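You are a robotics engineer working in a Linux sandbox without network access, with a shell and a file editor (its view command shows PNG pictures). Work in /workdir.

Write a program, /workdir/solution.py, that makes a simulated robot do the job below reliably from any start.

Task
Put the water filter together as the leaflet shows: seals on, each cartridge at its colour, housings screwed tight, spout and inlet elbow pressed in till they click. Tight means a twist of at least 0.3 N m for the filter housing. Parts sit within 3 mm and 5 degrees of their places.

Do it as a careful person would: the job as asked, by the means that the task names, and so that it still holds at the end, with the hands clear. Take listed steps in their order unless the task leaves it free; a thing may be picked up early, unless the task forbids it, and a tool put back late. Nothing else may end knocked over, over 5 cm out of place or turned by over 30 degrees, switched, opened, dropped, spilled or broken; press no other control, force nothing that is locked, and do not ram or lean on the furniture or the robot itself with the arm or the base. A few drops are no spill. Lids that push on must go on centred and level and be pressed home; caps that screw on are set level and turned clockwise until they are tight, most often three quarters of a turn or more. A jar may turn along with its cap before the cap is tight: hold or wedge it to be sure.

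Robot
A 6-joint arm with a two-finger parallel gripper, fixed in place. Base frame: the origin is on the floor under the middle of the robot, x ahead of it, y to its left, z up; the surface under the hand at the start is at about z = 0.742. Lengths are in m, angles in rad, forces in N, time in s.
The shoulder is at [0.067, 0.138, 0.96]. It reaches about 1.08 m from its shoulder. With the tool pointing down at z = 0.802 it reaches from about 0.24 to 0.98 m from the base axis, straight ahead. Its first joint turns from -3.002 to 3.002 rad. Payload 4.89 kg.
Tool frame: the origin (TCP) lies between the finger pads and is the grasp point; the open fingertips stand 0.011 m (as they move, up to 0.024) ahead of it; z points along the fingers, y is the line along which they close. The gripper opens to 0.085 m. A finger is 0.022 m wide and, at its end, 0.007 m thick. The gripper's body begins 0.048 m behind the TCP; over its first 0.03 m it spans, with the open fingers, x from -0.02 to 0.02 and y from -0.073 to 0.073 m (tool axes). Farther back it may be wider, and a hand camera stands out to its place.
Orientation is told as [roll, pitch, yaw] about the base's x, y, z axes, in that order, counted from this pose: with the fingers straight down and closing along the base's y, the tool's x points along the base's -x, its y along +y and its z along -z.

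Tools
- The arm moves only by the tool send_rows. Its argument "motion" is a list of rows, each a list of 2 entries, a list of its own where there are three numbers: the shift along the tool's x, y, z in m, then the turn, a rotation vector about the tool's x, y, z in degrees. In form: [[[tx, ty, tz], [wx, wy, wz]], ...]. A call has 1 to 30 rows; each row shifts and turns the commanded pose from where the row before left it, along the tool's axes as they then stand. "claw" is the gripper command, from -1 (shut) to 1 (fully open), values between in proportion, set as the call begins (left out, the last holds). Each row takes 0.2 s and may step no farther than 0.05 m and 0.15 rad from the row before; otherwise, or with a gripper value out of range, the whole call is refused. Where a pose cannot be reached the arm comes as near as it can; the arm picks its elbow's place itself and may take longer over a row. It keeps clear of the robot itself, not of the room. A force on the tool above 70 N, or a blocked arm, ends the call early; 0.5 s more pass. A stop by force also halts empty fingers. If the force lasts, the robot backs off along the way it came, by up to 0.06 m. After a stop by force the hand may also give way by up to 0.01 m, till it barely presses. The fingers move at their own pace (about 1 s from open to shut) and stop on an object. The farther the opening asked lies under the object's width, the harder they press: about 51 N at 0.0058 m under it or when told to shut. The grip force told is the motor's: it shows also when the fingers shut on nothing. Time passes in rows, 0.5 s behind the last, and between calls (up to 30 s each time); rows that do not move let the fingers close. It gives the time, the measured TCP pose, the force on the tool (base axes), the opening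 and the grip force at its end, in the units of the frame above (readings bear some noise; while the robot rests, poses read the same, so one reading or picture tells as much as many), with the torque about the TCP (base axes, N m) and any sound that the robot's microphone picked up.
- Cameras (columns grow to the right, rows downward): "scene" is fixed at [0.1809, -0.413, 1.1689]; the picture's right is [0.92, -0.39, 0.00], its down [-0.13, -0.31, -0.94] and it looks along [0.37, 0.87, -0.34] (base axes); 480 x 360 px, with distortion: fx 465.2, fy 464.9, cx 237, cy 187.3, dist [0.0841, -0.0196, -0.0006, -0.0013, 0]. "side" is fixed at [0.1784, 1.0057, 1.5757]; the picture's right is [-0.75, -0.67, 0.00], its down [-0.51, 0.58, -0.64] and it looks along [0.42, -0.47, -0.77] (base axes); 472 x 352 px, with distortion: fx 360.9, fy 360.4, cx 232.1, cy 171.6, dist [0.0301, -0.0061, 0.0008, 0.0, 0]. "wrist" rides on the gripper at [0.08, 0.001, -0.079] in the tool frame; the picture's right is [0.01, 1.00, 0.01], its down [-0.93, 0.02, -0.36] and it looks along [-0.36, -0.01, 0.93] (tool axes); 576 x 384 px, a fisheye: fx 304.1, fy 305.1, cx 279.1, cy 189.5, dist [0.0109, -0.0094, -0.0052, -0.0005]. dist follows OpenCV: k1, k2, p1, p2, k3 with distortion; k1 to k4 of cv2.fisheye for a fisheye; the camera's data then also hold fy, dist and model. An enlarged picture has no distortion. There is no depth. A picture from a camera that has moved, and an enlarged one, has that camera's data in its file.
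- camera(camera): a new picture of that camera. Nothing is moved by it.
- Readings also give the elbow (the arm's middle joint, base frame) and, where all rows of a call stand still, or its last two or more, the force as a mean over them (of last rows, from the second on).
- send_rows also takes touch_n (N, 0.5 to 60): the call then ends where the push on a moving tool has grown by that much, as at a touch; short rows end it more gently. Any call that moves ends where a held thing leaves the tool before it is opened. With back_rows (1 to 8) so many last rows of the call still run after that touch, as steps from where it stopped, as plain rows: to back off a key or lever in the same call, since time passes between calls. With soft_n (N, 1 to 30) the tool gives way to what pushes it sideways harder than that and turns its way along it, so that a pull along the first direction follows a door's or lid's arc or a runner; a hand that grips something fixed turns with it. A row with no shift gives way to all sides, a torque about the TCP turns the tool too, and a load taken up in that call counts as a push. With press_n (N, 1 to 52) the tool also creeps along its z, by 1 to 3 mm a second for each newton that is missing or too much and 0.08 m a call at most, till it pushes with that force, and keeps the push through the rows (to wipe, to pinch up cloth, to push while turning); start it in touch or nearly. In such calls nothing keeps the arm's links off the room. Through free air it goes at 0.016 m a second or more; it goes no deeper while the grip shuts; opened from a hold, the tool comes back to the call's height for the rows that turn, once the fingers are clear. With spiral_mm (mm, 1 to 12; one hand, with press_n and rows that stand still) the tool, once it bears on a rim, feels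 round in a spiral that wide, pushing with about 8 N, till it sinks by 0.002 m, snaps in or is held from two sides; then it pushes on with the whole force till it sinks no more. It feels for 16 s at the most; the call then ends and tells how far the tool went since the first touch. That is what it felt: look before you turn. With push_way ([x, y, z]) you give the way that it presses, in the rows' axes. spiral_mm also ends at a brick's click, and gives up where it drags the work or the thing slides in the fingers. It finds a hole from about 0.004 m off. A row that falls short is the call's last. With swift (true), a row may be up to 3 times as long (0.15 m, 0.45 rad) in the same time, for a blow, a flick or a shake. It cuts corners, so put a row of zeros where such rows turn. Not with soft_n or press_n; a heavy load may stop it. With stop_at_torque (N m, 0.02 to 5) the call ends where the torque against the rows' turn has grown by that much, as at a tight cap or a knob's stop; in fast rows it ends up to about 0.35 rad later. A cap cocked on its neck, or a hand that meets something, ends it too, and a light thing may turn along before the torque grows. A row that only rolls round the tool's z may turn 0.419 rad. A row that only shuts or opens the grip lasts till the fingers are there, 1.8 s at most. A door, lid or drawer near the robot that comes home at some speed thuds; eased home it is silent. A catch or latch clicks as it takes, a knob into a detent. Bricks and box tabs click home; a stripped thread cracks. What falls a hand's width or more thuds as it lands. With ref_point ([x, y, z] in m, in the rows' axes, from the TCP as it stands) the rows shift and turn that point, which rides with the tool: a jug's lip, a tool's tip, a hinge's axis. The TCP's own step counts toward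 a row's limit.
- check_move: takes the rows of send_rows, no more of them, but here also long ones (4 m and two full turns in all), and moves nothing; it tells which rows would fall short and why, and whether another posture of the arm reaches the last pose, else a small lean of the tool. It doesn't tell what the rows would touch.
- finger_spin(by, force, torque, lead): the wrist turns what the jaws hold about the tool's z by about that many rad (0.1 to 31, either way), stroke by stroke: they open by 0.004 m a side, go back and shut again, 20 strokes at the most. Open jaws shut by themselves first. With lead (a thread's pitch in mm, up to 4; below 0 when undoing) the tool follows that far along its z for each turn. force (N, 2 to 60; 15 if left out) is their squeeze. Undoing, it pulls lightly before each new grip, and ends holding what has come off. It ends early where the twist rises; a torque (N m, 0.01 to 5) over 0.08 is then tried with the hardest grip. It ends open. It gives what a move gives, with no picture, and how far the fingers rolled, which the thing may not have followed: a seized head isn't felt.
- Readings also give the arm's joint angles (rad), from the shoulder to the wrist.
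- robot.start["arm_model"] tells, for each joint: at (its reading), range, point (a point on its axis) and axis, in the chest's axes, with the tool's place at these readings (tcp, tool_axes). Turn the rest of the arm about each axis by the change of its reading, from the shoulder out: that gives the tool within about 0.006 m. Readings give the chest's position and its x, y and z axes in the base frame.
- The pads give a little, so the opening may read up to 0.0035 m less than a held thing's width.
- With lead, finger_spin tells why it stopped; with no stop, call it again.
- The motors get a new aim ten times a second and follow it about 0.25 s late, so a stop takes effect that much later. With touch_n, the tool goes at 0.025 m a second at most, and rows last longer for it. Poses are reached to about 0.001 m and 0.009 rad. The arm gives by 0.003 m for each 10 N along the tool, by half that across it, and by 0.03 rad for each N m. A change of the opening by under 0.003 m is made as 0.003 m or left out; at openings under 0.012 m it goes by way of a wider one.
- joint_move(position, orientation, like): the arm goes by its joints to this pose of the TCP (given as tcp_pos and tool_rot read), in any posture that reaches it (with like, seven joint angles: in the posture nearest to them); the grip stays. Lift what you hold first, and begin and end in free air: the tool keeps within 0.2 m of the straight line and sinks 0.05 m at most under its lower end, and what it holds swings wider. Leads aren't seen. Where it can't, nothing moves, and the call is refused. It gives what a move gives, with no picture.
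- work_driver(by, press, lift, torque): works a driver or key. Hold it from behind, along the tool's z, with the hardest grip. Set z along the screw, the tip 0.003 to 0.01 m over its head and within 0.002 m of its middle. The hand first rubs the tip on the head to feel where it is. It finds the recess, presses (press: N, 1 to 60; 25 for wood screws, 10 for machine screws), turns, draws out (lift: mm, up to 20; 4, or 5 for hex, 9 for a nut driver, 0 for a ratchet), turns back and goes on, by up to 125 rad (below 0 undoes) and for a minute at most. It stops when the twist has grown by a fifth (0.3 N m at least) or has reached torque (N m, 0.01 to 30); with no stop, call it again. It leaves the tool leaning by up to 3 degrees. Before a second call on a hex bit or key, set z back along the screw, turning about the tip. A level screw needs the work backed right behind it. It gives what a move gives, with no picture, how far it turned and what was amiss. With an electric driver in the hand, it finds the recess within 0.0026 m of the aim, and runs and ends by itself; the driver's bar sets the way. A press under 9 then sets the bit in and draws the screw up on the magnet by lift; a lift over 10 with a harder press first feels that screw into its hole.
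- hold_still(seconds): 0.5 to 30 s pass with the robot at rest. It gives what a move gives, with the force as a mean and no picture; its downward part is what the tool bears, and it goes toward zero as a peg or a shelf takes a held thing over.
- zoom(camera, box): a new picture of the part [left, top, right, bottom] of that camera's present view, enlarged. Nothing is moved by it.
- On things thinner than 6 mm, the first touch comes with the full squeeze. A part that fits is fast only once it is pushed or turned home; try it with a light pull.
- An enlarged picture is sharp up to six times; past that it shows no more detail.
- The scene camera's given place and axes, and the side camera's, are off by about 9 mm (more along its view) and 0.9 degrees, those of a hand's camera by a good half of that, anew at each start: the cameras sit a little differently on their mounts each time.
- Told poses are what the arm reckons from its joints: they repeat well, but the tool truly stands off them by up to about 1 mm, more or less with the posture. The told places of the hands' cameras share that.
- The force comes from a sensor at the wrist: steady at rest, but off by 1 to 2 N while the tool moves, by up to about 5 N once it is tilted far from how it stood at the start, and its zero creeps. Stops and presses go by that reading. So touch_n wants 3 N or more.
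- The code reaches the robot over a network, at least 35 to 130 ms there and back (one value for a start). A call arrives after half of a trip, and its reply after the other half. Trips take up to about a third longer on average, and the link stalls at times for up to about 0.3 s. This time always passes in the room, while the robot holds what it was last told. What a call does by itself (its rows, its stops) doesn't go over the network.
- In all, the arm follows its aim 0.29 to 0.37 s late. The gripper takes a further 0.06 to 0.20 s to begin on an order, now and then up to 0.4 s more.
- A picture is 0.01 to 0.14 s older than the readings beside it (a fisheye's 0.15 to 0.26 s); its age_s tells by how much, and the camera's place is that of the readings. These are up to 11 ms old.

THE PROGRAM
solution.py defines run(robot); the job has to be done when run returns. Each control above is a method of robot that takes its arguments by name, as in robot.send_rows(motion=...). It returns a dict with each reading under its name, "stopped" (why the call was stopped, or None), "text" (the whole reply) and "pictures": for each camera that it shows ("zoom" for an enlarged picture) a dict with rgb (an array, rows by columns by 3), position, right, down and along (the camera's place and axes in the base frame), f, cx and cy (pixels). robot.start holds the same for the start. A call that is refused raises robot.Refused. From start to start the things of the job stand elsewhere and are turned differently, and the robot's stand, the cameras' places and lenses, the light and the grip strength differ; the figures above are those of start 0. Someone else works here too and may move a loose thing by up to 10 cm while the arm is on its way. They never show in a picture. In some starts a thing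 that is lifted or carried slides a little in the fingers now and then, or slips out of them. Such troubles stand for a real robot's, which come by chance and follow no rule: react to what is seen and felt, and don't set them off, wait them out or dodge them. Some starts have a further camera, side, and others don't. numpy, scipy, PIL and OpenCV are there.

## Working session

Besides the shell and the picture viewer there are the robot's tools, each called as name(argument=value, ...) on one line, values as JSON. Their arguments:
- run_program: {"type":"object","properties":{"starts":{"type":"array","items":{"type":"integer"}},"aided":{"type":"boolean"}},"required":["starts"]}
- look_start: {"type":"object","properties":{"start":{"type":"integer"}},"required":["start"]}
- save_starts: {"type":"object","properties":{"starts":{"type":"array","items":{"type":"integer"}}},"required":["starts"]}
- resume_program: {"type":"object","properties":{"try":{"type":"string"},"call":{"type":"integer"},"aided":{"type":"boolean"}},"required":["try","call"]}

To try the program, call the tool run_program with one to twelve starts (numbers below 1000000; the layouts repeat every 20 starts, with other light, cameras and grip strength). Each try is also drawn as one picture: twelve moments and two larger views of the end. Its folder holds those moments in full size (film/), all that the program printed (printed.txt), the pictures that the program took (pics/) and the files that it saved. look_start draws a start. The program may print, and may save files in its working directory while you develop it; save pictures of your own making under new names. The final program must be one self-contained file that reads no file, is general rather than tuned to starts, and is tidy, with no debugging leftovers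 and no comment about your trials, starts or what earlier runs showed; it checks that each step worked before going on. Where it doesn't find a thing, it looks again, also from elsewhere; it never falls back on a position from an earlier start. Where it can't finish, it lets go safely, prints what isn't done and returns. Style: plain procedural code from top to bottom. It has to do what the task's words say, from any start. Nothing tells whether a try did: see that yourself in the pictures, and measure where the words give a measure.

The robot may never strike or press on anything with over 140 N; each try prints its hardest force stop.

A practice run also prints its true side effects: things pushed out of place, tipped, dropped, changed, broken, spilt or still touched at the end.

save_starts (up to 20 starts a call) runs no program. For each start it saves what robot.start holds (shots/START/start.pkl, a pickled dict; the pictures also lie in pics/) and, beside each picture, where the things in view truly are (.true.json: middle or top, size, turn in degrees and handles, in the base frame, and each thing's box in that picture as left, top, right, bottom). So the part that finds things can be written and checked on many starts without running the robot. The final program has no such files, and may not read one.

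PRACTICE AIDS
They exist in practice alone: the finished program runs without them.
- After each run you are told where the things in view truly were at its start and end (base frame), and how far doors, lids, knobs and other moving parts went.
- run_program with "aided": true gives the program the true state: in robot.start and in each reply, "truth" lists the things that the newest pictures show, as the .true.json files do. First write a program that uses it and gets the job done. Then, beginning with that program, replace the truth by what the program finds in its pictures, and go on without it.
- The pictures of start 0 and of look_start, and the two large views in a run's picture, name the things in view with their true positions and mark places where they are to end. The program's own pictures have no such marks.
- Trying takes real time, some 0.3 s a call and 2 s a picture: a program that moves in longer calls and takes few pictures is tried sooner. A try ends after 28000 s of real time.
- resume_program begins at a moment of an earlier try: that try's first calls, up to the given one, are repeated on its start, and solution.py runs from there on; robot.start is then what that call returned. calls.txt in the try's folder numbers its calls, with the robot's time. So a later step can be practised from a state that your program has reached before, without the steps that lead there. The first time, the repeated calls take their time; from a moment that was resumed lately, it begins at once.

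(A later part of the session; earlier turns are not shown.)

View /workdir/pics/m_side0.png

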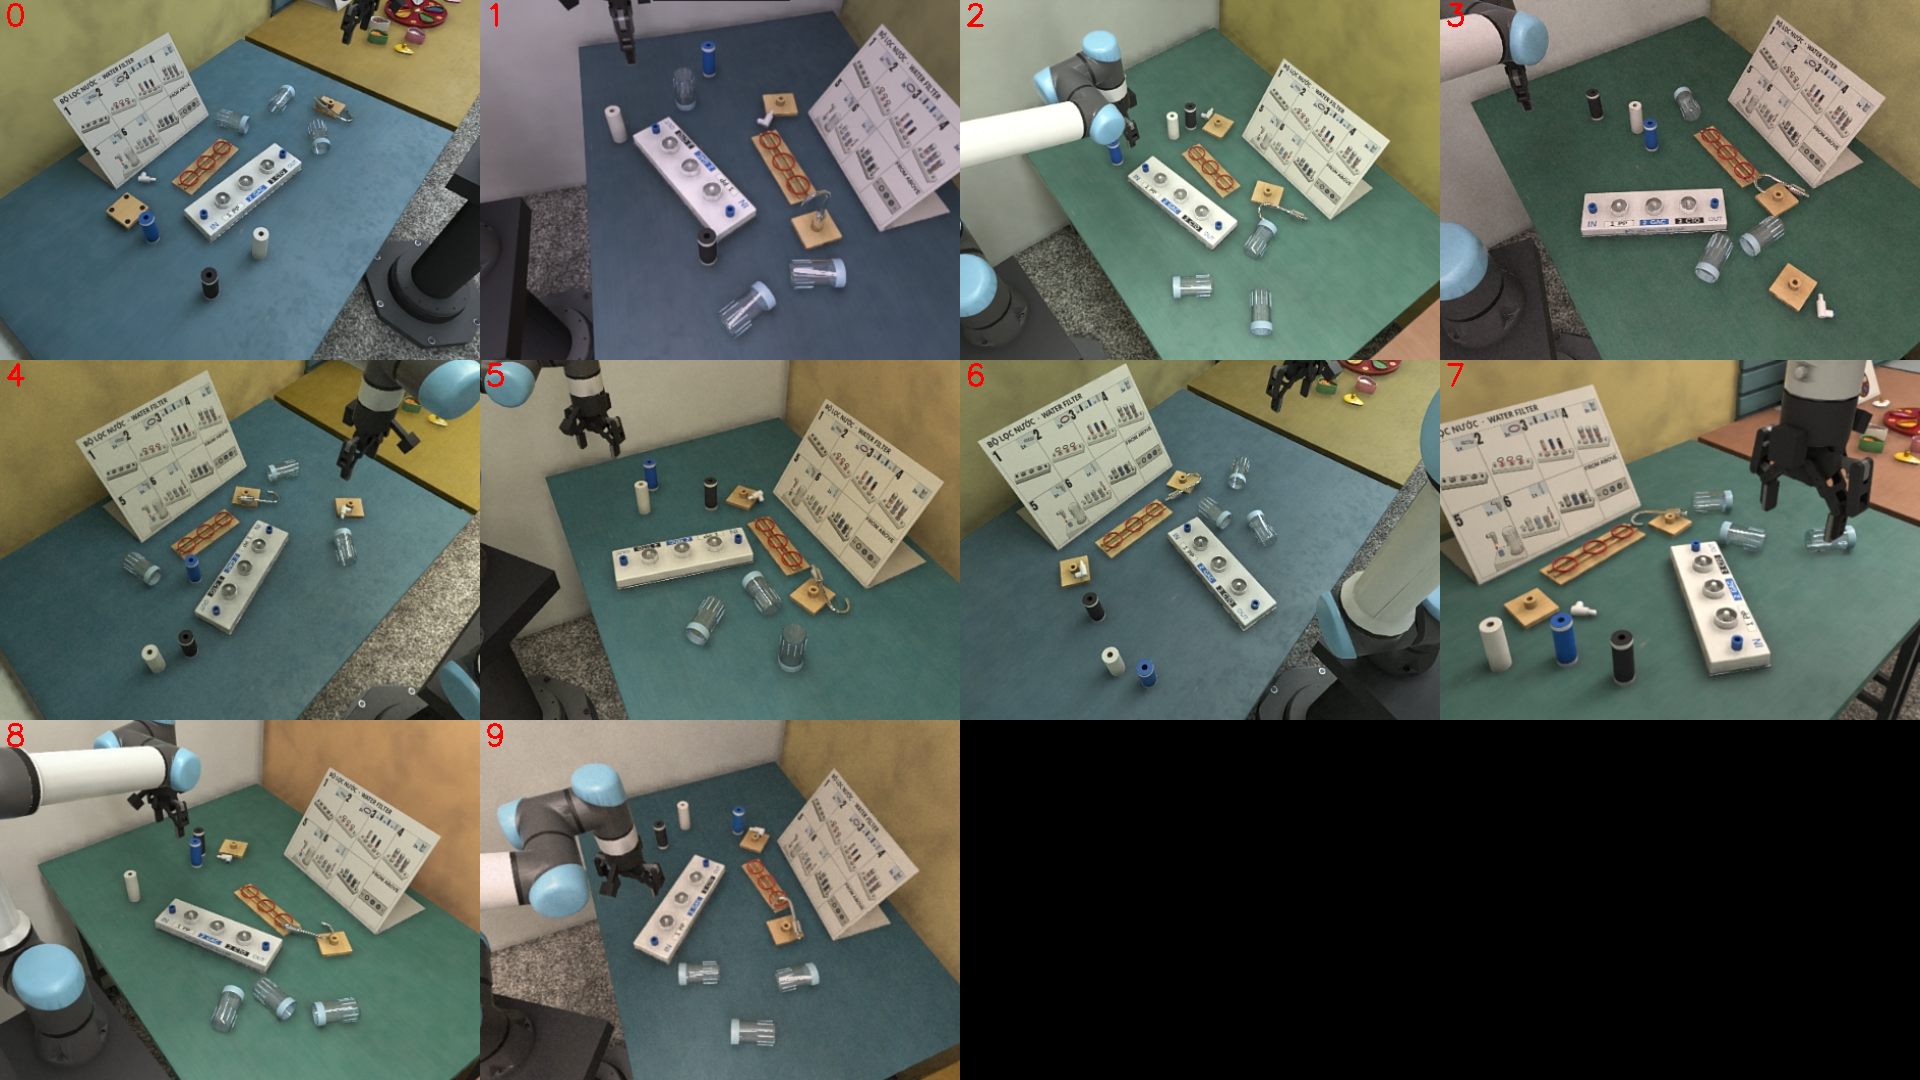

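View /workdir/pics/m_wrist0.png

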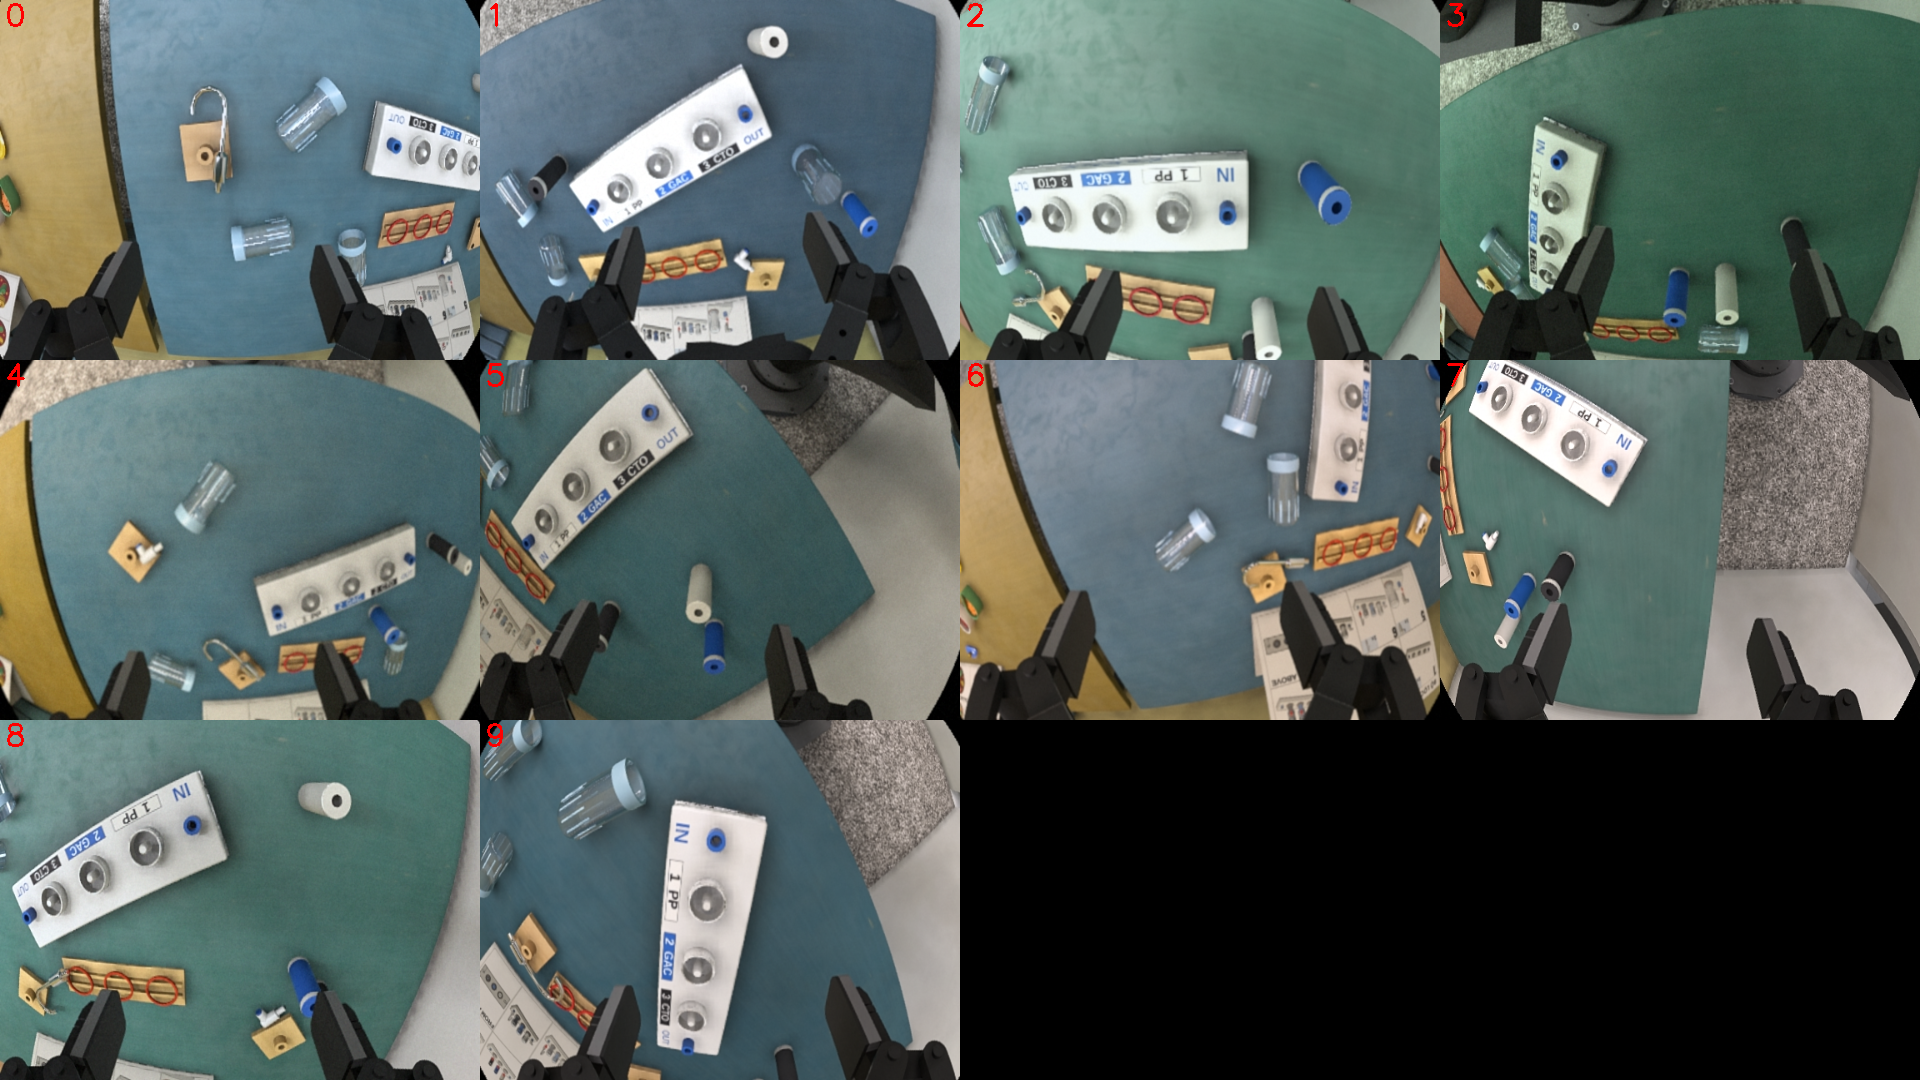

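View /workdir/pics/m_wrist1.png

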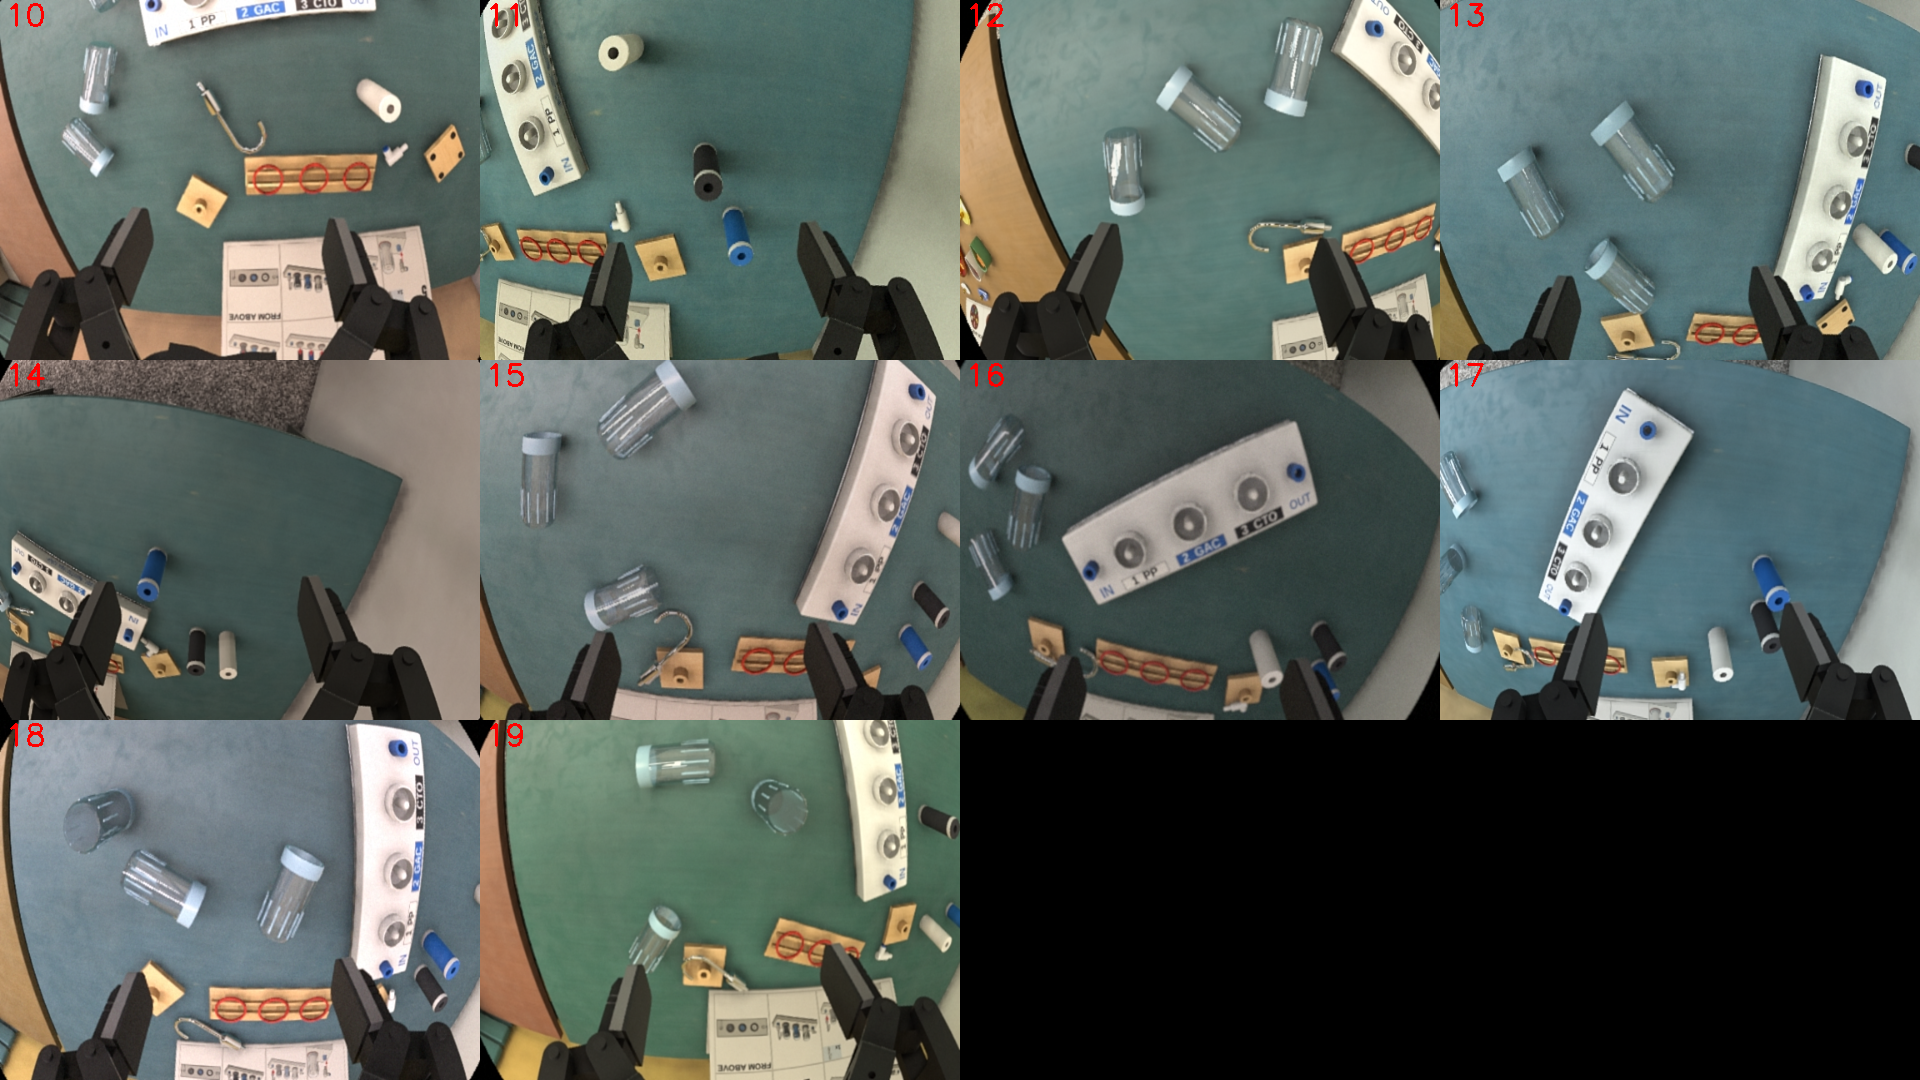

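```bash
cd /workdir; mkdir -p dev; cat > dev/mot0.py <<'E'
import numpy as np, cv2, pickle
from scipy.spatial.transform import Rotation as Rot
DOWN = np.diag([-1.0, 1.0, -1.0])
S = {}
def pose_of(r):
    return np.array(r["tcp_pos"], float), Rot.from_euler("xyz", r["tool_rot"]).as_matrix() @ DOWN
def rz(a): return Rot.from_euler('z',a).as_matrix()
def ry(a): return Rot.from_euler('y',a).as_matrix()
def rx(a): return Rot.from_euler('x',a).as_matrix()
def go(robot, p, R, step=0.04, **kw):
    p=np.array(p,float)
    for it in range(6):
        p0, R0 = pose_of(S['r'])
        rv = Rot.from_matrix(R0.T @ R).as_rotvec()
        n = int(max(1, np.ceil(np.linalg.norm(p - p0) / step), np.ceil(np.linalg.norm(rv) / 0.14)))
        rows = []
        for i in range(min(n,30)):
            Ri = R0 @ Rot.from_rotvec(rv * i / n).as_matrix()
            rows.append([(Ri.T @ (p - p0) / n).tolist(), np.degrees(rv / n).tolist()])
        S['r'] = robot.send_rows(motion=rows, **kw)
        if n<=30 or S['r']['stopped']: break
    return S['r']
E
cat dev/mot0.py > solution.py; cat >> solution.py <<'E'
def run(robot):
    import time
    S['r']=robot.start
    print(robot.start.get('truth'))
    print([a for a in dir(robot) if not a.startswith('_')])
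    r=robot.zoom(camera='side',box=[45,25,215,190]); print(r['text'], {k:v for k,v in r['pictures']['zoom'].items() if k!='rgb'}, r['pictures']['zoom']['rgb'].shape)
    r=go(robot,[0.70,0.50,1.08],ry(-0.6)@DOWN); print(r['text'], r.keys(), r['pictures'].keys())
    r=robot.camera(camera='wrist'); print(r['text'])
    r=go(robot,[0.72,0.50,0.98],ry(-1.4)@rz(np.pi*0.99)@DOWN); print(r['text'])
    r=robot.camera(camera='wrist')
    for b in ([60,20,300,180],[270,20,510,180],[60,140,300,300],[270,140,510,300]):
        r=robot.zoom(camera='wrist',box=b)
        print(r['text'], {k:v for k,v in r['pictures']['zoom'].items() if k!='rgb'}, r['pictures']['zoom']['rgb'].shape)
E
```

```text
(no output)
```

run_program(starts=[0], aided=true)

```text
start 0: the program ran to its end; ended at 9 s after 9 calls; force stops 0; side effects: none; picture: runs/002_start0/film.png
truly, at the start (base frame, m): filter base middle [0.572, 0.523, 0.771], turned -95.0 degrees; housing seal middle [0.716, 0.601, 0.76], turned -86.0 degrees; white filter cartridge middle [0.424, 0.643, 0.79], turned 133.0 degrees; housing seal middle [0.721, 0.527, 0.76], turned -86.0 degrees; blue filter cartridge middle [0.656, 0.789, 0.79], turned 106.0 degrees; housing seal middle [0.727, 0.453, 0.76], turned -86.0 degrees; black filter cartridge middle [0.444, 0.793, 0.79], turned -148.0 degrees; filter housing middle [0.53, 0.224, 0.77], turned -73.0 degrees; filter housing middle [0.721, 0.165, 0.77], turned 101.0 degrees; filter housing middle [0.776, 0.351, 0.77], turned 17.0 degrees; filter spout middle [0.566, 0.072, 0.76], turned -130.0 degrees; inlet elbow middle [0.813, 0.673, 0.751], turned 128.0 degrees; spout holder middle [0.587, 0.068, 0.758], turned 96.0 degrees
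truly, at the end (base frame, m): filter base middle [0.572, 0.523, 0.771], turned -95.0 degrees; housing seal middle [0.716, 0.601, 0.76], turned -86.0 degrees; white filter cartridge middle [0.424, 0.643, 0.79], turned 133.0 degrees; housing seal middle [0.721, 0.527, 0.76], turned -86.0 degrees; blue filter cartridge middle [0.656, 0.789, 0.79], turned 106.0 degrees; housing seal middle [0.727, 0.453, 0.76], turned -86.0 degrees; black filter cartridge middle [0.444, 0.793, 0.79], turned -148.0 degrees; filter housing middle [0.53, 0.224, 0.77], turned -73.0 degrees; filter housing middle [0.721, 0.165, 0.77], turned 101.0 degrees; filter housing middle [0.776, 0.351, 0.77], turned 17.0 degrees; filter spout middle [0.566, 0.072, 0.76], turned -130.0 degrees; inlet elbow middle [0.813, 0.673, 0.751], turned 128.0 degrees; seal holder middle [0.721, 0.527, 0.75], turned -86.0 degrees; leaflet middle [0.95, 0.565, 0.867], turned -87.0 degrees; elbow holder middle [0.755, 0.786, 0.758], turned 95.0 degrees
), 'right': array([-0.7468, -0.6651,  0.    ]), 'down': array([-0.5135,  0.5766, -0.6356]), 'along': array([ 0.4227, -0.4746, -0.7721]), 'f': 768.8, 'cx': 451.8, 'cy': 311.5, 'age_s': 0.027} (351, 472, 3)
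clock: 2.9
tcp_pos: [0.7006, 0.4998, 1.0796]
tool_rot: [0.001, -0.597, 0.0]
ft_force: [-0.3, -1.3, 0.1]
wrist_torque: [0.18, -0.07, 0.17]
opening: 0.0852
finger_force: 0.2
joint angles: [0.59, 0.567, 0.0, 1.232, 2.314, 1.887, 0.506]
elbow: [0.246, 0.133, 1.3189]
joints allow a turn about the tool's z of: [2.443, -3.491]
chest position: [-0.0, 0.0001, 0.96]
chest axes: [[1.0, 0.0001, 0.0], [-0.0001, 1.0, -0.0001], [0.0, 0.0001, 1.0]] dict_keys(['stopped', 'text', 'clock', 'tcp_pos', 'tool_rot', 'ft_force', 'wrist_torque', 'opening', 'finger_force', 'joint angles', 'elbow', "joints allow a turn about the tool's z of", 'chest position', 'chest axes', 'truth', 'pictures']) dict_keys([])
taken
clock: 8.2
tcp_pos: [0.7202, 0.5001, 0.9808]
tool_rot: [-0.175, 1.401, 2.965]
ft_force: [-1.3, -2.9, 0.2]
wrist_torque: [0.12, -0.08, 0.53]
opening: 0.0852
finger_force: 0.1
joint angles: [0.665, 0.956, 0.0, 1.419, 3.735, 2.225, -2.983]
elbow: [0.329, 0.2201, 1.2049]
joints allow a turn about the tool's z of: [5.934, 0.0]
chest position: [-0.0, -0.0, 0.96]
chest axes: [[1.0, 0.0, 0.0], [0.0, 1.0, 0.0], [0.0, 0.0, 1.0]]
1.73 times; it has an f, cx and cy of its own {'position': array([0.6556, 0.4962, 1.0725]), 'right': array([ 0.0095, -0.9998, -0.019 ]), 'down': array([-0.5057,  0.0116, -0.8626]), 'along': array([ 0.8626,  0.0178, -0.5055]), 'f': 525.4, 'cx': 535.4, 'cy': 502.5, 'age_s': 0.183} (576, 576, 3)
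1.66 times; it has an f, cx and cy of its own {'position': array([0.6556, 0.4961, 1.0725]), 'right': array([ 0.0093, -0.9998, -0.0193]), 'down': array([-0.5058,  0.012 , -0.8626]), 'along': array([ 0.8626,  0.0178, -0.5055]), 'f': 503.4, 'cx': 16.7, 'cy': 500.2, 'age_s': 0.186} (576, 576, 3)
1.89 times; it has an f, cx and cy of its own {'position': array([0.6556, 0.4961, 1.0724]), 'right': array([ 0.0091, -0.9998, -0.0196]), 'down': array([-0.5058,  0.0123, -0.8626]), 'along': array([ 0.8626,  0.0178, -0.5056]), 'f': 575.3, 'cx': 534.4, 'cy': 210.7, 'age_s': 0.189} (576, 576, 3)
1.82 times; it has an f, cx and cy of its own {'position': array([0.6556, 0.496 , 1.0724]), 'right': array([ 0.009 , -0.9998, -0.0197]), 'down': array([-0.5058,  0.0125, -0.8625]), 'along': array([ 0.8626,  0.0177, -0.5056]), 'f': 554.5, 'cx': 17.1, 'cy': 211.2, 'age_s': 0.182} (576, 576, 3)
```

```bash
cd /workdir; ls runs/002_start0 runs/002_start0/pics; head -c 2500 runs/002_start0/printed.txt | tail -c 600; grep -n "^\['" runs/002_start0/printed.txt; cat runs/002_start0/calls.txt | cut -c1-200
cat > dev/mont.py <<'E'
import sys, cv2, numpy as np
# mont.py out cols cell files...
out=sys.argv[1]; cols=int(sys.argv[2]); cell=int(sys.argv[3])
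ims=[]
fs=sys.argv[4:]
raw=[cv2.imread(f) for f in fs]
H=max(int(round(im.shape[0]*cell/max(im.shape[:2]))) for im in raw)
for f,im in zip(fs,raw):
    s=cell/max(im.shape[:2]); im=cv2.resize(im,(int(round(im.shape[1]*s)),int(round(im.shape[0]*s))),interpolation=cv2.INTER_AREA if s<1 else cv2.INTER_CUBIC)
    c=np.zeros((H,cell,3),np.uint8); c[:im.shape[0],:im.shape[1]]=im
    cv2.putText(c,f.split('/')[-1][:-4] if len(set(x.rsplit('/',1)[0] for x in fs))==1 else f.split('/')[1]+' '+f.split('/')[-1][:-4],(3,14),0,0.5,(0,255,255),1)
    ims.append(c)
while len(ims)%cols: ims.append(ims[0]*0)
cv2.imwrite(out,np.vstack([np.hstack(ims[i:i+cols]) for i in range(0,len(ims),cols)]))
E
python3 dev/mont.py pics/m.png 3 576 runs/002_start0/pics/00[1-9]*.png
```

```text
runs/002_start0:
calls.txt
film
film.png
pics
printed.txt
solution.py

runs/002_start0/pics:
000_scene.json
000_scene.png
000_side.json
000_side.png
000_wrist.json
000_wrist.png
001_zoom.json
001_zoom.png
003_wrist.json
003_wrist.png
006_wrist.json
006_wrist.png
007_zoom.json
007_zoom.png
008_zoom.json
008_zoom.png
009_zoom.json
009_zoom.png
010_zoom.json
010_zoom.png
 0.774]}]
['Refused', 'start']
2.13 times; it has an f, cx and cy of its own {'position': array([0.1784, 1.0057, 1.5757]), 'right': array([-0.7468, -0.6651,  0.    ]), 'down': array([-0.5135,  0.5766, -0.6356]), 'along': array([ 0.4227, -0.4746, -0.7721]), 'f': 768.8, 'cx': 451.8, 'cy': 311.5, 'age_s': 0.027} (351, 472, 3)
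clock: 2.9
tcp_pos: [0.7006, 0.4998, 1.0796]
tool_rot: [0.001, -0.597, 0.0]
ft_force: [-0.3, -1.3, 0.1]
wrist_torque: [0.18, -0.07, 0.17]
opening: 0.0852
finger_force: 0.2
joint angles: [0.59, 0.567, 0.0, 1.232, 2.314, 1.887, 0.506]
elbow: [0.246, 0.133, 1.3189]
joints allow2:['Refused', 'start']
1 0.1 s zoom
2 2.9 s send_rows
3 3.0 s camera
4 8.2 s send_rows
5 8.3 s camera
6 8.3 s zoom
7 8.4 s zoom
8 8.5 s zoom
9 8.5 s zoom
```

View /workdir/pics/m.png

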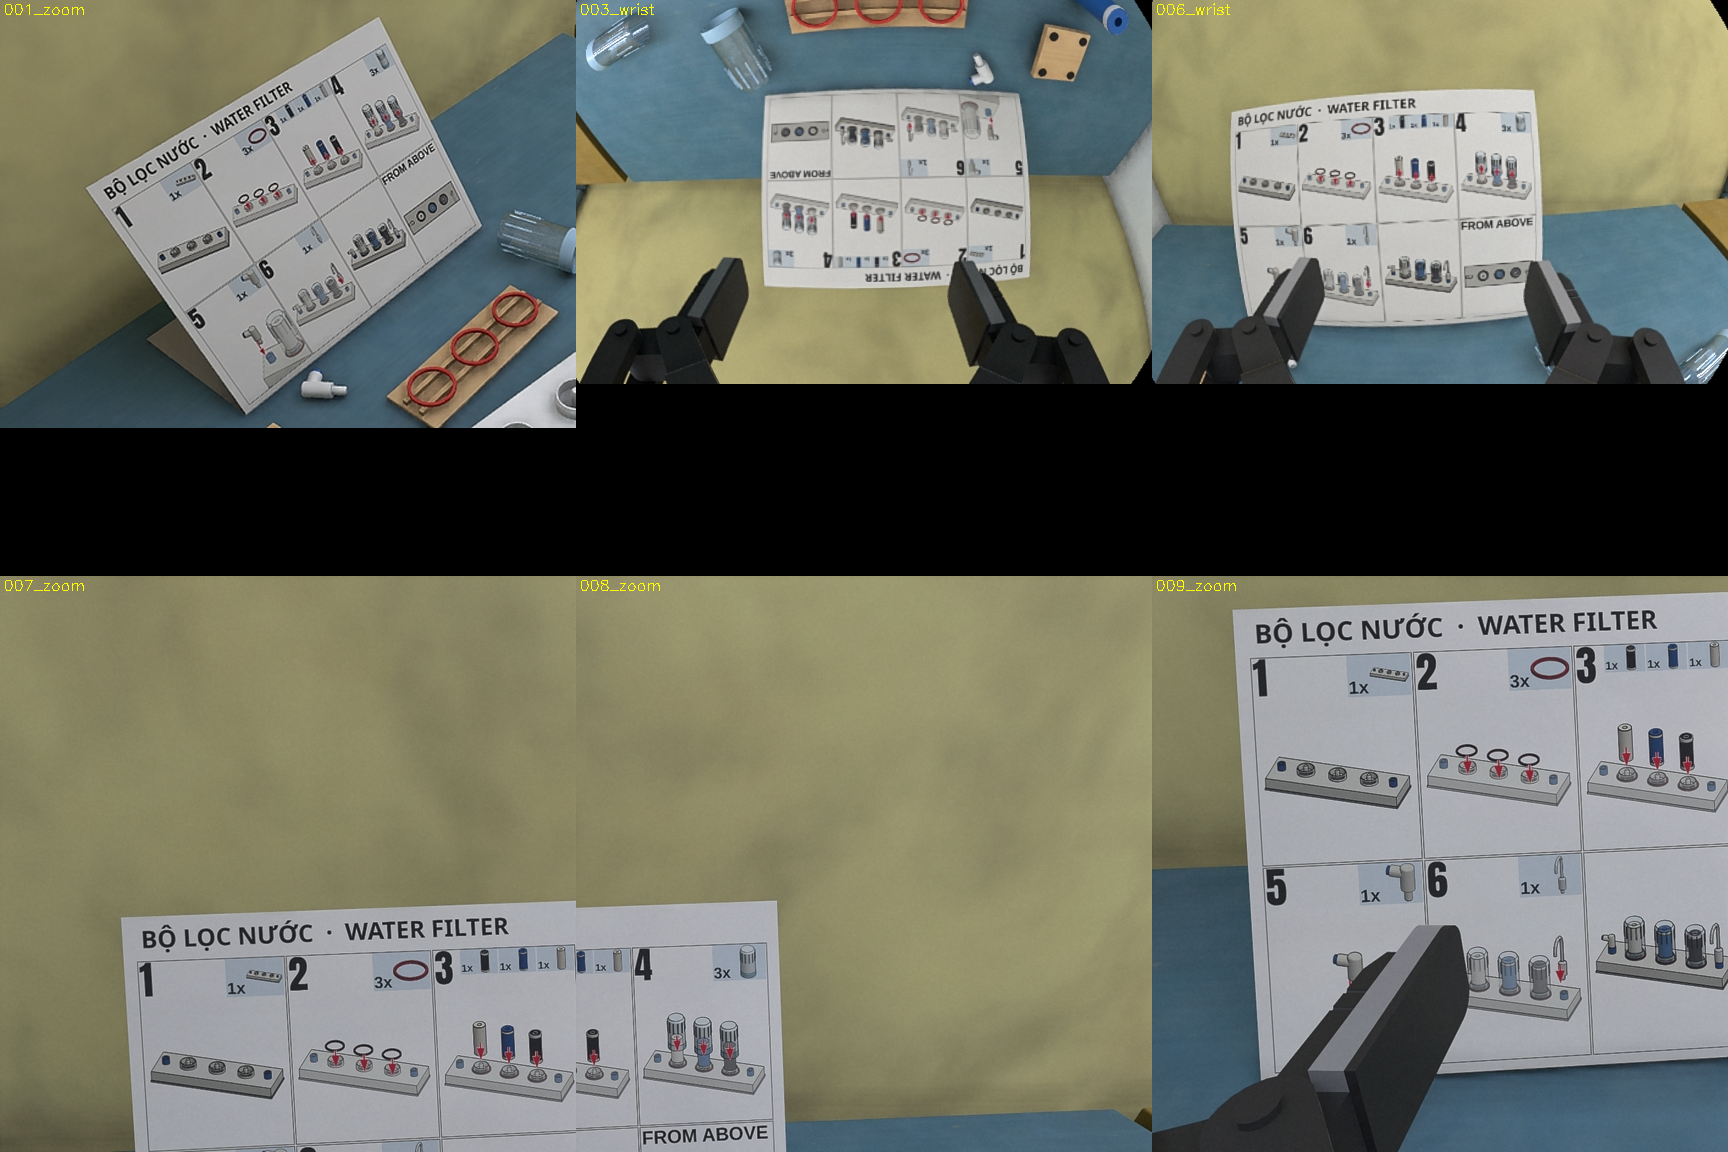

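```bash
cd /workdir; cat >> dev/mot0.py <<'E'
def project(pic, P):
    P = np.asarray(P, float)
    q = (P - pic["position"]) @ np.array([pic["right"], pic["down"], pic["along"]]).T
    f = np.array([pic["f"], pic.get("fy", pic["f"])])
    if pic.get("model") == "fisheye":
        r = np.hypot(q[..., 0], q[..., 1]) + 1e-12
        t = np.arctan2(r, q[..., 2]); k = pic["dist"]
        xy = q[..., :2] * (t * (1 + k[0]*t**2 + k[1]*t**4 + k[2]*t**6 + k[3]*t**8) / r)[..., None]
    else:
        xy = q[..., :2] / q[..., 2:]
        if 'dist' in pic:
            k=pic['dist']; r2=(xy**2).sum(-1,keepdims=True); xy=xy*(1+k[0]*r2+k[1]*r2**2)
    return xy * f + [pic["cx"], pic["cy"]]
def camnow(robot,cam='wrist'):
    pic=dict(robot.start['pictures'][cam])
    if cam=='wrist':
        p0,R0=pose_of(robot.start); p,R=pose_of(S['r']); M=R@R0.T
        pic['position']=p+M@(pic['position']-p0)
        for k in ('right','down','along'): pic[k]=M@pic[k]
    return pic
def zoom_at(robot,P,rad,cam='wrist'):
    pic=camnow(robot,cam); u=project(pic,P); h=pic['f']*rad/np.linalg.norm(np.array(P)-pic['position'])
    r=robot.zoom(camera=cam,box=[float(u[0]-h),float(u[1]-h),float(u[0]+h),float(u[1]+h)])
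    print(r['text'],u,h,r['pictures']['zoom']['rgb'].shape)
    return r['pictures']['zoom']
def view(robot,P,dist,yaw,elev):
    # camera looks along azimuth yaw, down by elev; camera above the fingers
    R=rz(yaw)@ry(-(np.pi/2-elev)-0.37-0.15)@rz(np.pi)@DOWN
    d=rz(yaw)@np.array([np.cos(elev),0,-np.sin(elev)])
    c=np.array(P)-dist*d
    return go(robot,c-R@[0.08,0,-0.079],R)
E
cat dev/mot0.py > solution.py; cat >> solution.py <<'E'
def run(robot):
    S['r']=robot.start
    r=go(robot,[0.70,0.50,1.08],rz(1.5)@DOWN)
    r=view(robot,[0.91,0.56,0.80],0.27,-0.08,0.6); print(r['text'])
    robot.camera(camera='wrist')
    for y in (0.70,0.61,0.52,0.43):
        zoom_at(robot,[0.905+(0.56-y)*0.05,y,0.80],0.06)
    r=view(robot,[0.721,0.527,0.76],0.22,-0.5,0.8)
    zoom_at(robot,[0.721,0.527,0.76],0.05)
    r=view(robot,[0.813,0.673,0.751],0.2,-0.5,1.4)
    zoom_at(robot,[0.813,0.673,0.751],0.04)
    r=view(robot,[0.572,0.523,0.79],0.25,-0.5,1.55)
    robot.camera(camera='wrist')
    zoom_at(robot,[0.572,0.523,0.79],0.05)
    r=view(robot,[0.572,0.523,0.79],0.22,-0.3,0.6)
    robot.camera(camera='wrist')
    zoom_at(robot,[0.58,0.523,0.79],0.04)
    zoom_at(robot,[0.57,0.375,0.79],0.04)
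    r=go(robot,[0.5,0.3,1.0],rz(1.5)@DOWN)
    r=view(robot,[0.53,0.224,0.77],0.25,-1.2,1.5)
    zoom_at(robot,[0.53,0.224,0.77],0.07)
    r=view(robot,[0.566,0.072,0.76],0.25,-1.5,1.5)
    zoom_at(robot,[0.566,0.072,0.76],0.085)
    r=view(robot,[0.776,0.351,0.77],0.25,-0.2,0.75)
    zoom_at(robot,[0.776,0.351,0.77],0.07)
E
```

```text
(no output)
```

run_program(starts=[0], aided=true)

```text
start 0: the program crashed; ended at 8 s after 9 calls; force stops 0; side effects: none; picture: runs/003_start0/film.png
truly, at the start (base frame, m): filter base middle [0.572, 0.523, 0.771], turned -95.0 degrees; housing seal middle [0.716, 0.601, 0.76], turned -86.0 degrees; white filter cartridge middle [0.424, 0.643, 0.79], turned 133.0 degrees; housing seal middle [0.721, 0.527, 0.76], turned -86.0 degrees; blue filter cartridge middle [0.656, 0.789, 0.79], turned 106.0 degrees; housing seal middle [0.727, 0.453, 0.76], turned -86.0 degrees; black filter cartridge middle [0.444, 0.793, 0.79], turned -148.0 degrees; filter housing middle [0.53, 0.224, 0.77], turned -73.0 degrees; filter housing middle [0.721, 0.165, 0.77], turned 101.0 degrees; filter housing middle [0.776, 0.351, 0.77], turned 17.0 degrees; filter spout middle [0.566, 0.072, 0.76], turned -130.0 degrees; inlet elbow middle [0.813, 0.673, 0.751], turned 128.0 degrees; spout holder middle [0.587, 0.068, 0.758], turned 96.0 degrees
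truly, at the end (base frame, m): filter base middle [0.544, 0.538, 0.771], turned -93.0 degrees; housing seal middle [0.716, 0.601, 0.76], turned -86.0 degrees; white filter cartridge middle [0.424, 0.643, 0.79], turned 133.0 degrees; housing seal middle [0.721, 0.527, 0.76], turned -86.0 degrees; blue filter cartridge middle [0.656, 0.789, 0.79], turned 106.0 degrees; housing seal middle [0.727, 0.453, 0.76], turned -86.0 degrees; black filter cartridge middle [0.444, 0.793, 0.79], turned -148.0 degrees; filter housing middle [0.53, 0.224, 0.77], turned -73.0 degrees; filter housing middle [0.721, 0.165, 0.77], turned 101.0 degrees; filter housing middle [0.776, 0.351, 0.77], turned 17.0 degrees; filter spout middle [0.566, 0.072, 0.76], turned -130.0 degrees; inlet elbow middle [0.813, 0.673, 0.751], turned 128.0 degrees; seal holder middle [0.721, 0.527, 0.75], turned -86.0 degrees; leaflet middle [0.95, 0.565, 0.867], turned -87.0 degrees; elbow holder middle [0.755, 0.786, 0.758], turned 95.0 degrees
clock: 6.6
tcp_pos: [0.7536, 0.5633, 0.8963]
tool_rot: [-0.513, 1.302, 2.407]
ft_force: [-1.2, -3.1, -0.2]
wrist_torque: [0.15, -0.14, 0.56]
opening: 0.0852
finger_force: 0.2
joint angles: [0.747, 1.25, 0.0, 0.962, 3.391, 2.487, -2.691]
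elbow: [0.3509, 0.279, 1.094]
joints allow a turn about the tool's z of: [5.76, -0.349]
the forearm leant on something, up to 47 N
chest position: [-0.0, -0.0001, 0.96]
chest axes: [[1.0, 0.0, 0.0001], [0.0, 1.0, 0.0002], [-0.0001, -0.0002, 1.0]]
stops so far: 1
stopped in row 15: the arm was blocked; the commanded pose is now the measured one
3.07 times; it has an f, cx and cy of its own [120.01139941 272.72218185] 58.59247882036895 (576, 576, 3)
3.94 times; it has an f, cx and cy of its own [206.71774035 251.79528621] 63.58808007482033 (576, 576, 3)
4.33 times; it has an f, cx and cy of its own [299.16771713 226.72364953] 62.97826049162759 (576, 576, 3)
4.31 times; it has an f, cx and cy of its own [381.46164521 202.06617513] 57.19220052275847 (576, 576, 3)
Traceback (most recent call last):
  File "solution.py", line 62, in run
    zoom_at(robot,[0.721,0.527,0.76],0.05)
    ~~~~~~~^^^^^^^^^^^^^^^^^^^^^^^^^^^^^^^
  File "solution.py", line 45, in zoom_at
    r=robot.zoom(camera=cam,box=[float(u[0]-h),float(u[1]-h),float(u[0]+h),float(u[1]+h)])
Refused: 463.72889582963234 is not a number from 0 to 384
```

```bash
cd /workdir; cat runs/003_start0/printed.txt; f=(runs/003_start0/pics/*zoom.png); python3 dev/mont.py pics/m.png 2 576 ${f[@]:0:4};  python3 dev/mont.py pics/m2.png 3 576 ${f[@]:4}
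```

```text
clock: 6.6
tcp_pos: [0.7536, 0.5633, 0.8963]
tool_rot: [-0.513, 1.302, 2.407]
ft_force: [-1.2, -3.1, -0.2]
wrist_torque: [0.15, -0.14, 0.56]
opening: 0.0852
finger_force: 0.2
joint angles: [0.747, 1.25, 0.0, 0.962, 3.391, 2.487, -2.691]
elbow: [0.3509, 0.279, 1.094]
joints allow a turn about the tool's z of: [5.76, -0.349]
the forearm leant on something, up to 47 N
chest position: [-0.0, -0.0001, 0.96]
chest axes: [[1.0, 0.0, 0.0001], [0.0, 1.0, 0.0002], [-0.0001, -0.0002, 1.0]]
stops so far: 1
stopped in row 15: the arm was blocked; the commanded pose is now the measured one
3.07 times; it has an f, cx and cy of its own [120.01139941 272.72218185] 58.59247882036895 (576, 576, 3)
3.94 times; it has an f, cx and cy of its own [206.71774035 251.79528621] 63.58808007482033 (576, 576, 3)
4.33 times; it has an f, cx and cy of its own [299.16771713 226.72364953] 62.97826049162759 (576, 576, 3)
4.31 times; it has an f, cx and cy of its own [381.46164521 202.06617513] 57.19220052275847 (576, 576, 3)
Traceback (most recent call last):
  File "solution.py", line 62, in run
    zoom_at(robot,[0.721,0.527,0.76],0.05)
    ~~~~~~~^^^^^^^^^^^^^^^^^^^^^^^^^^^^^^^
  File "solution.py", line 45, in zoom_at
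    r=robot.zoom(camera=cam,box=[float(u[0]-h),float(u[1]-h),float(u[0]+h),float(u[1]+h)])
Refused: 463.72889582963234 is not a number from 0 to 384Traceback (most recent call last):
  File "/workdir/dev/mont.py", line 7, in <module>
    H=max(int(round(im.shape[0]*cell/max(im.shape[:2]))) for im in raw)
ValueError: max() iterable argument is empty
```

View /workdir/pics/m.png

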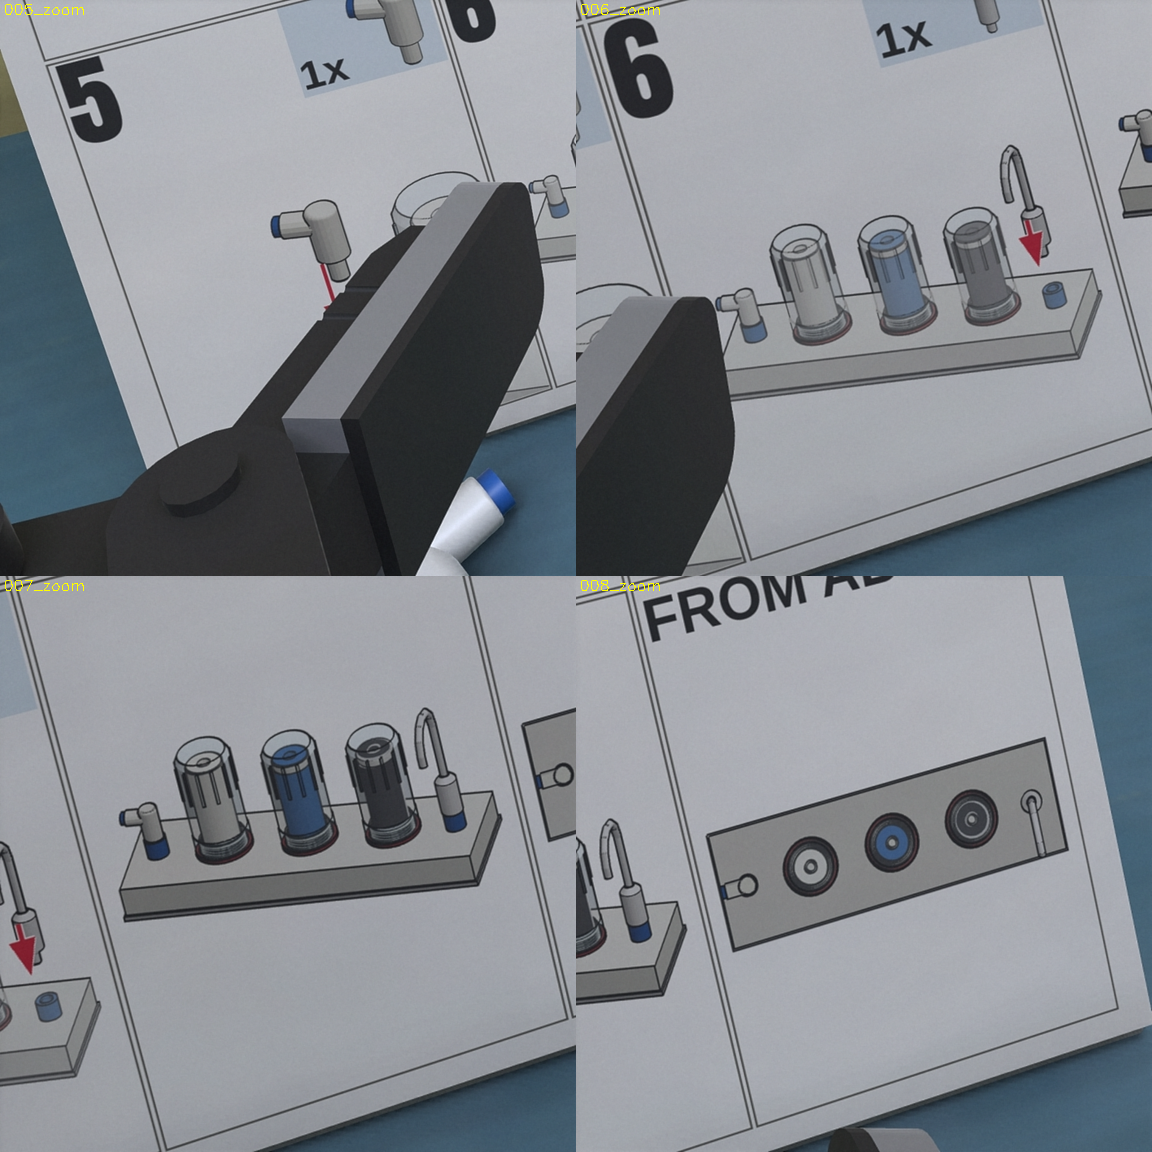

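View /workdir/pics/m2.png

```text
The path /workdir/pics/m2.png does not exist. Please provide a valid path.
```

```bash
cd /workdir; cat >> dev/mot0.py <<'E'
def view(robot,P,dist,yaw,elev):
    # camera looks along azimuth yaw, down by elev; camera nearer the robot
    R=rz(yaw)@ry(-(np.pi/2-elev)+0.37-0.15)@DOWN
    d=rz(yaw)@np.array([np.cos(elev),0,-np.sin(elev)])
    c=np.array(P)-dist*d
    r=go(robot,c-R@[0.08,0,-0.079],R)
    if r['stopped']: print(r['text'])
    return r
E
cat dev/mot0.py > solution.py; cat >> solution.py <<'E'
def run(robot):
    S['r']=robot.start
    r=view(robot,[0.721,0.527,0.76],0.30,-0.5,0.9)
    zoom_at(robot,[0.721,0.527,0.76],0.05)
    r=view(robot,[0.813,0.673,0.751],0.2,0.5,1.3)
    zoom_at(robot,[0.813,0.673,0.751],0.04)
    r=view(robot,[0.572,0.523,0.79],0.25,-0.1,1.55)
    zoom_at(robot,[0.572,0.523,0.79],0.05)
    r=view(robot,[0.572,0.45,0.79],0.25,0,0.7)
    zoom_at(robot,[0.58,0.523,0.79],0.04)
    zoom_at(robot,[0.57,0.375,0.79],0.04)
    r=go(robot,[0.5,0.3,1.0],rz(0)@DOWN)
    r=view(robot,[0.53,0.224,0.77],0.25,-1.2,1.5)
    zoom_at(robot,[0.53,0.224,0.77],0.07)
    r=view(robot,[0.566,0.072,0.76],0.25,-1.5,1.5)
    zoom_at(robot,[0.566,0.072,0.76],0.085)
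    r=view(robot,[0.566,0.072,0.76],0.25,-1.5,0.7)
    zoom_at(robot,[0.566,0.072,0.76],0.085)
    r=view(robot,[0.776,0.351,0.77],0.28,-0.2,0.75)
    zoom_at(robot,[0.776,0.351,0.77],0.07)
E
```

```text
(no output)
```

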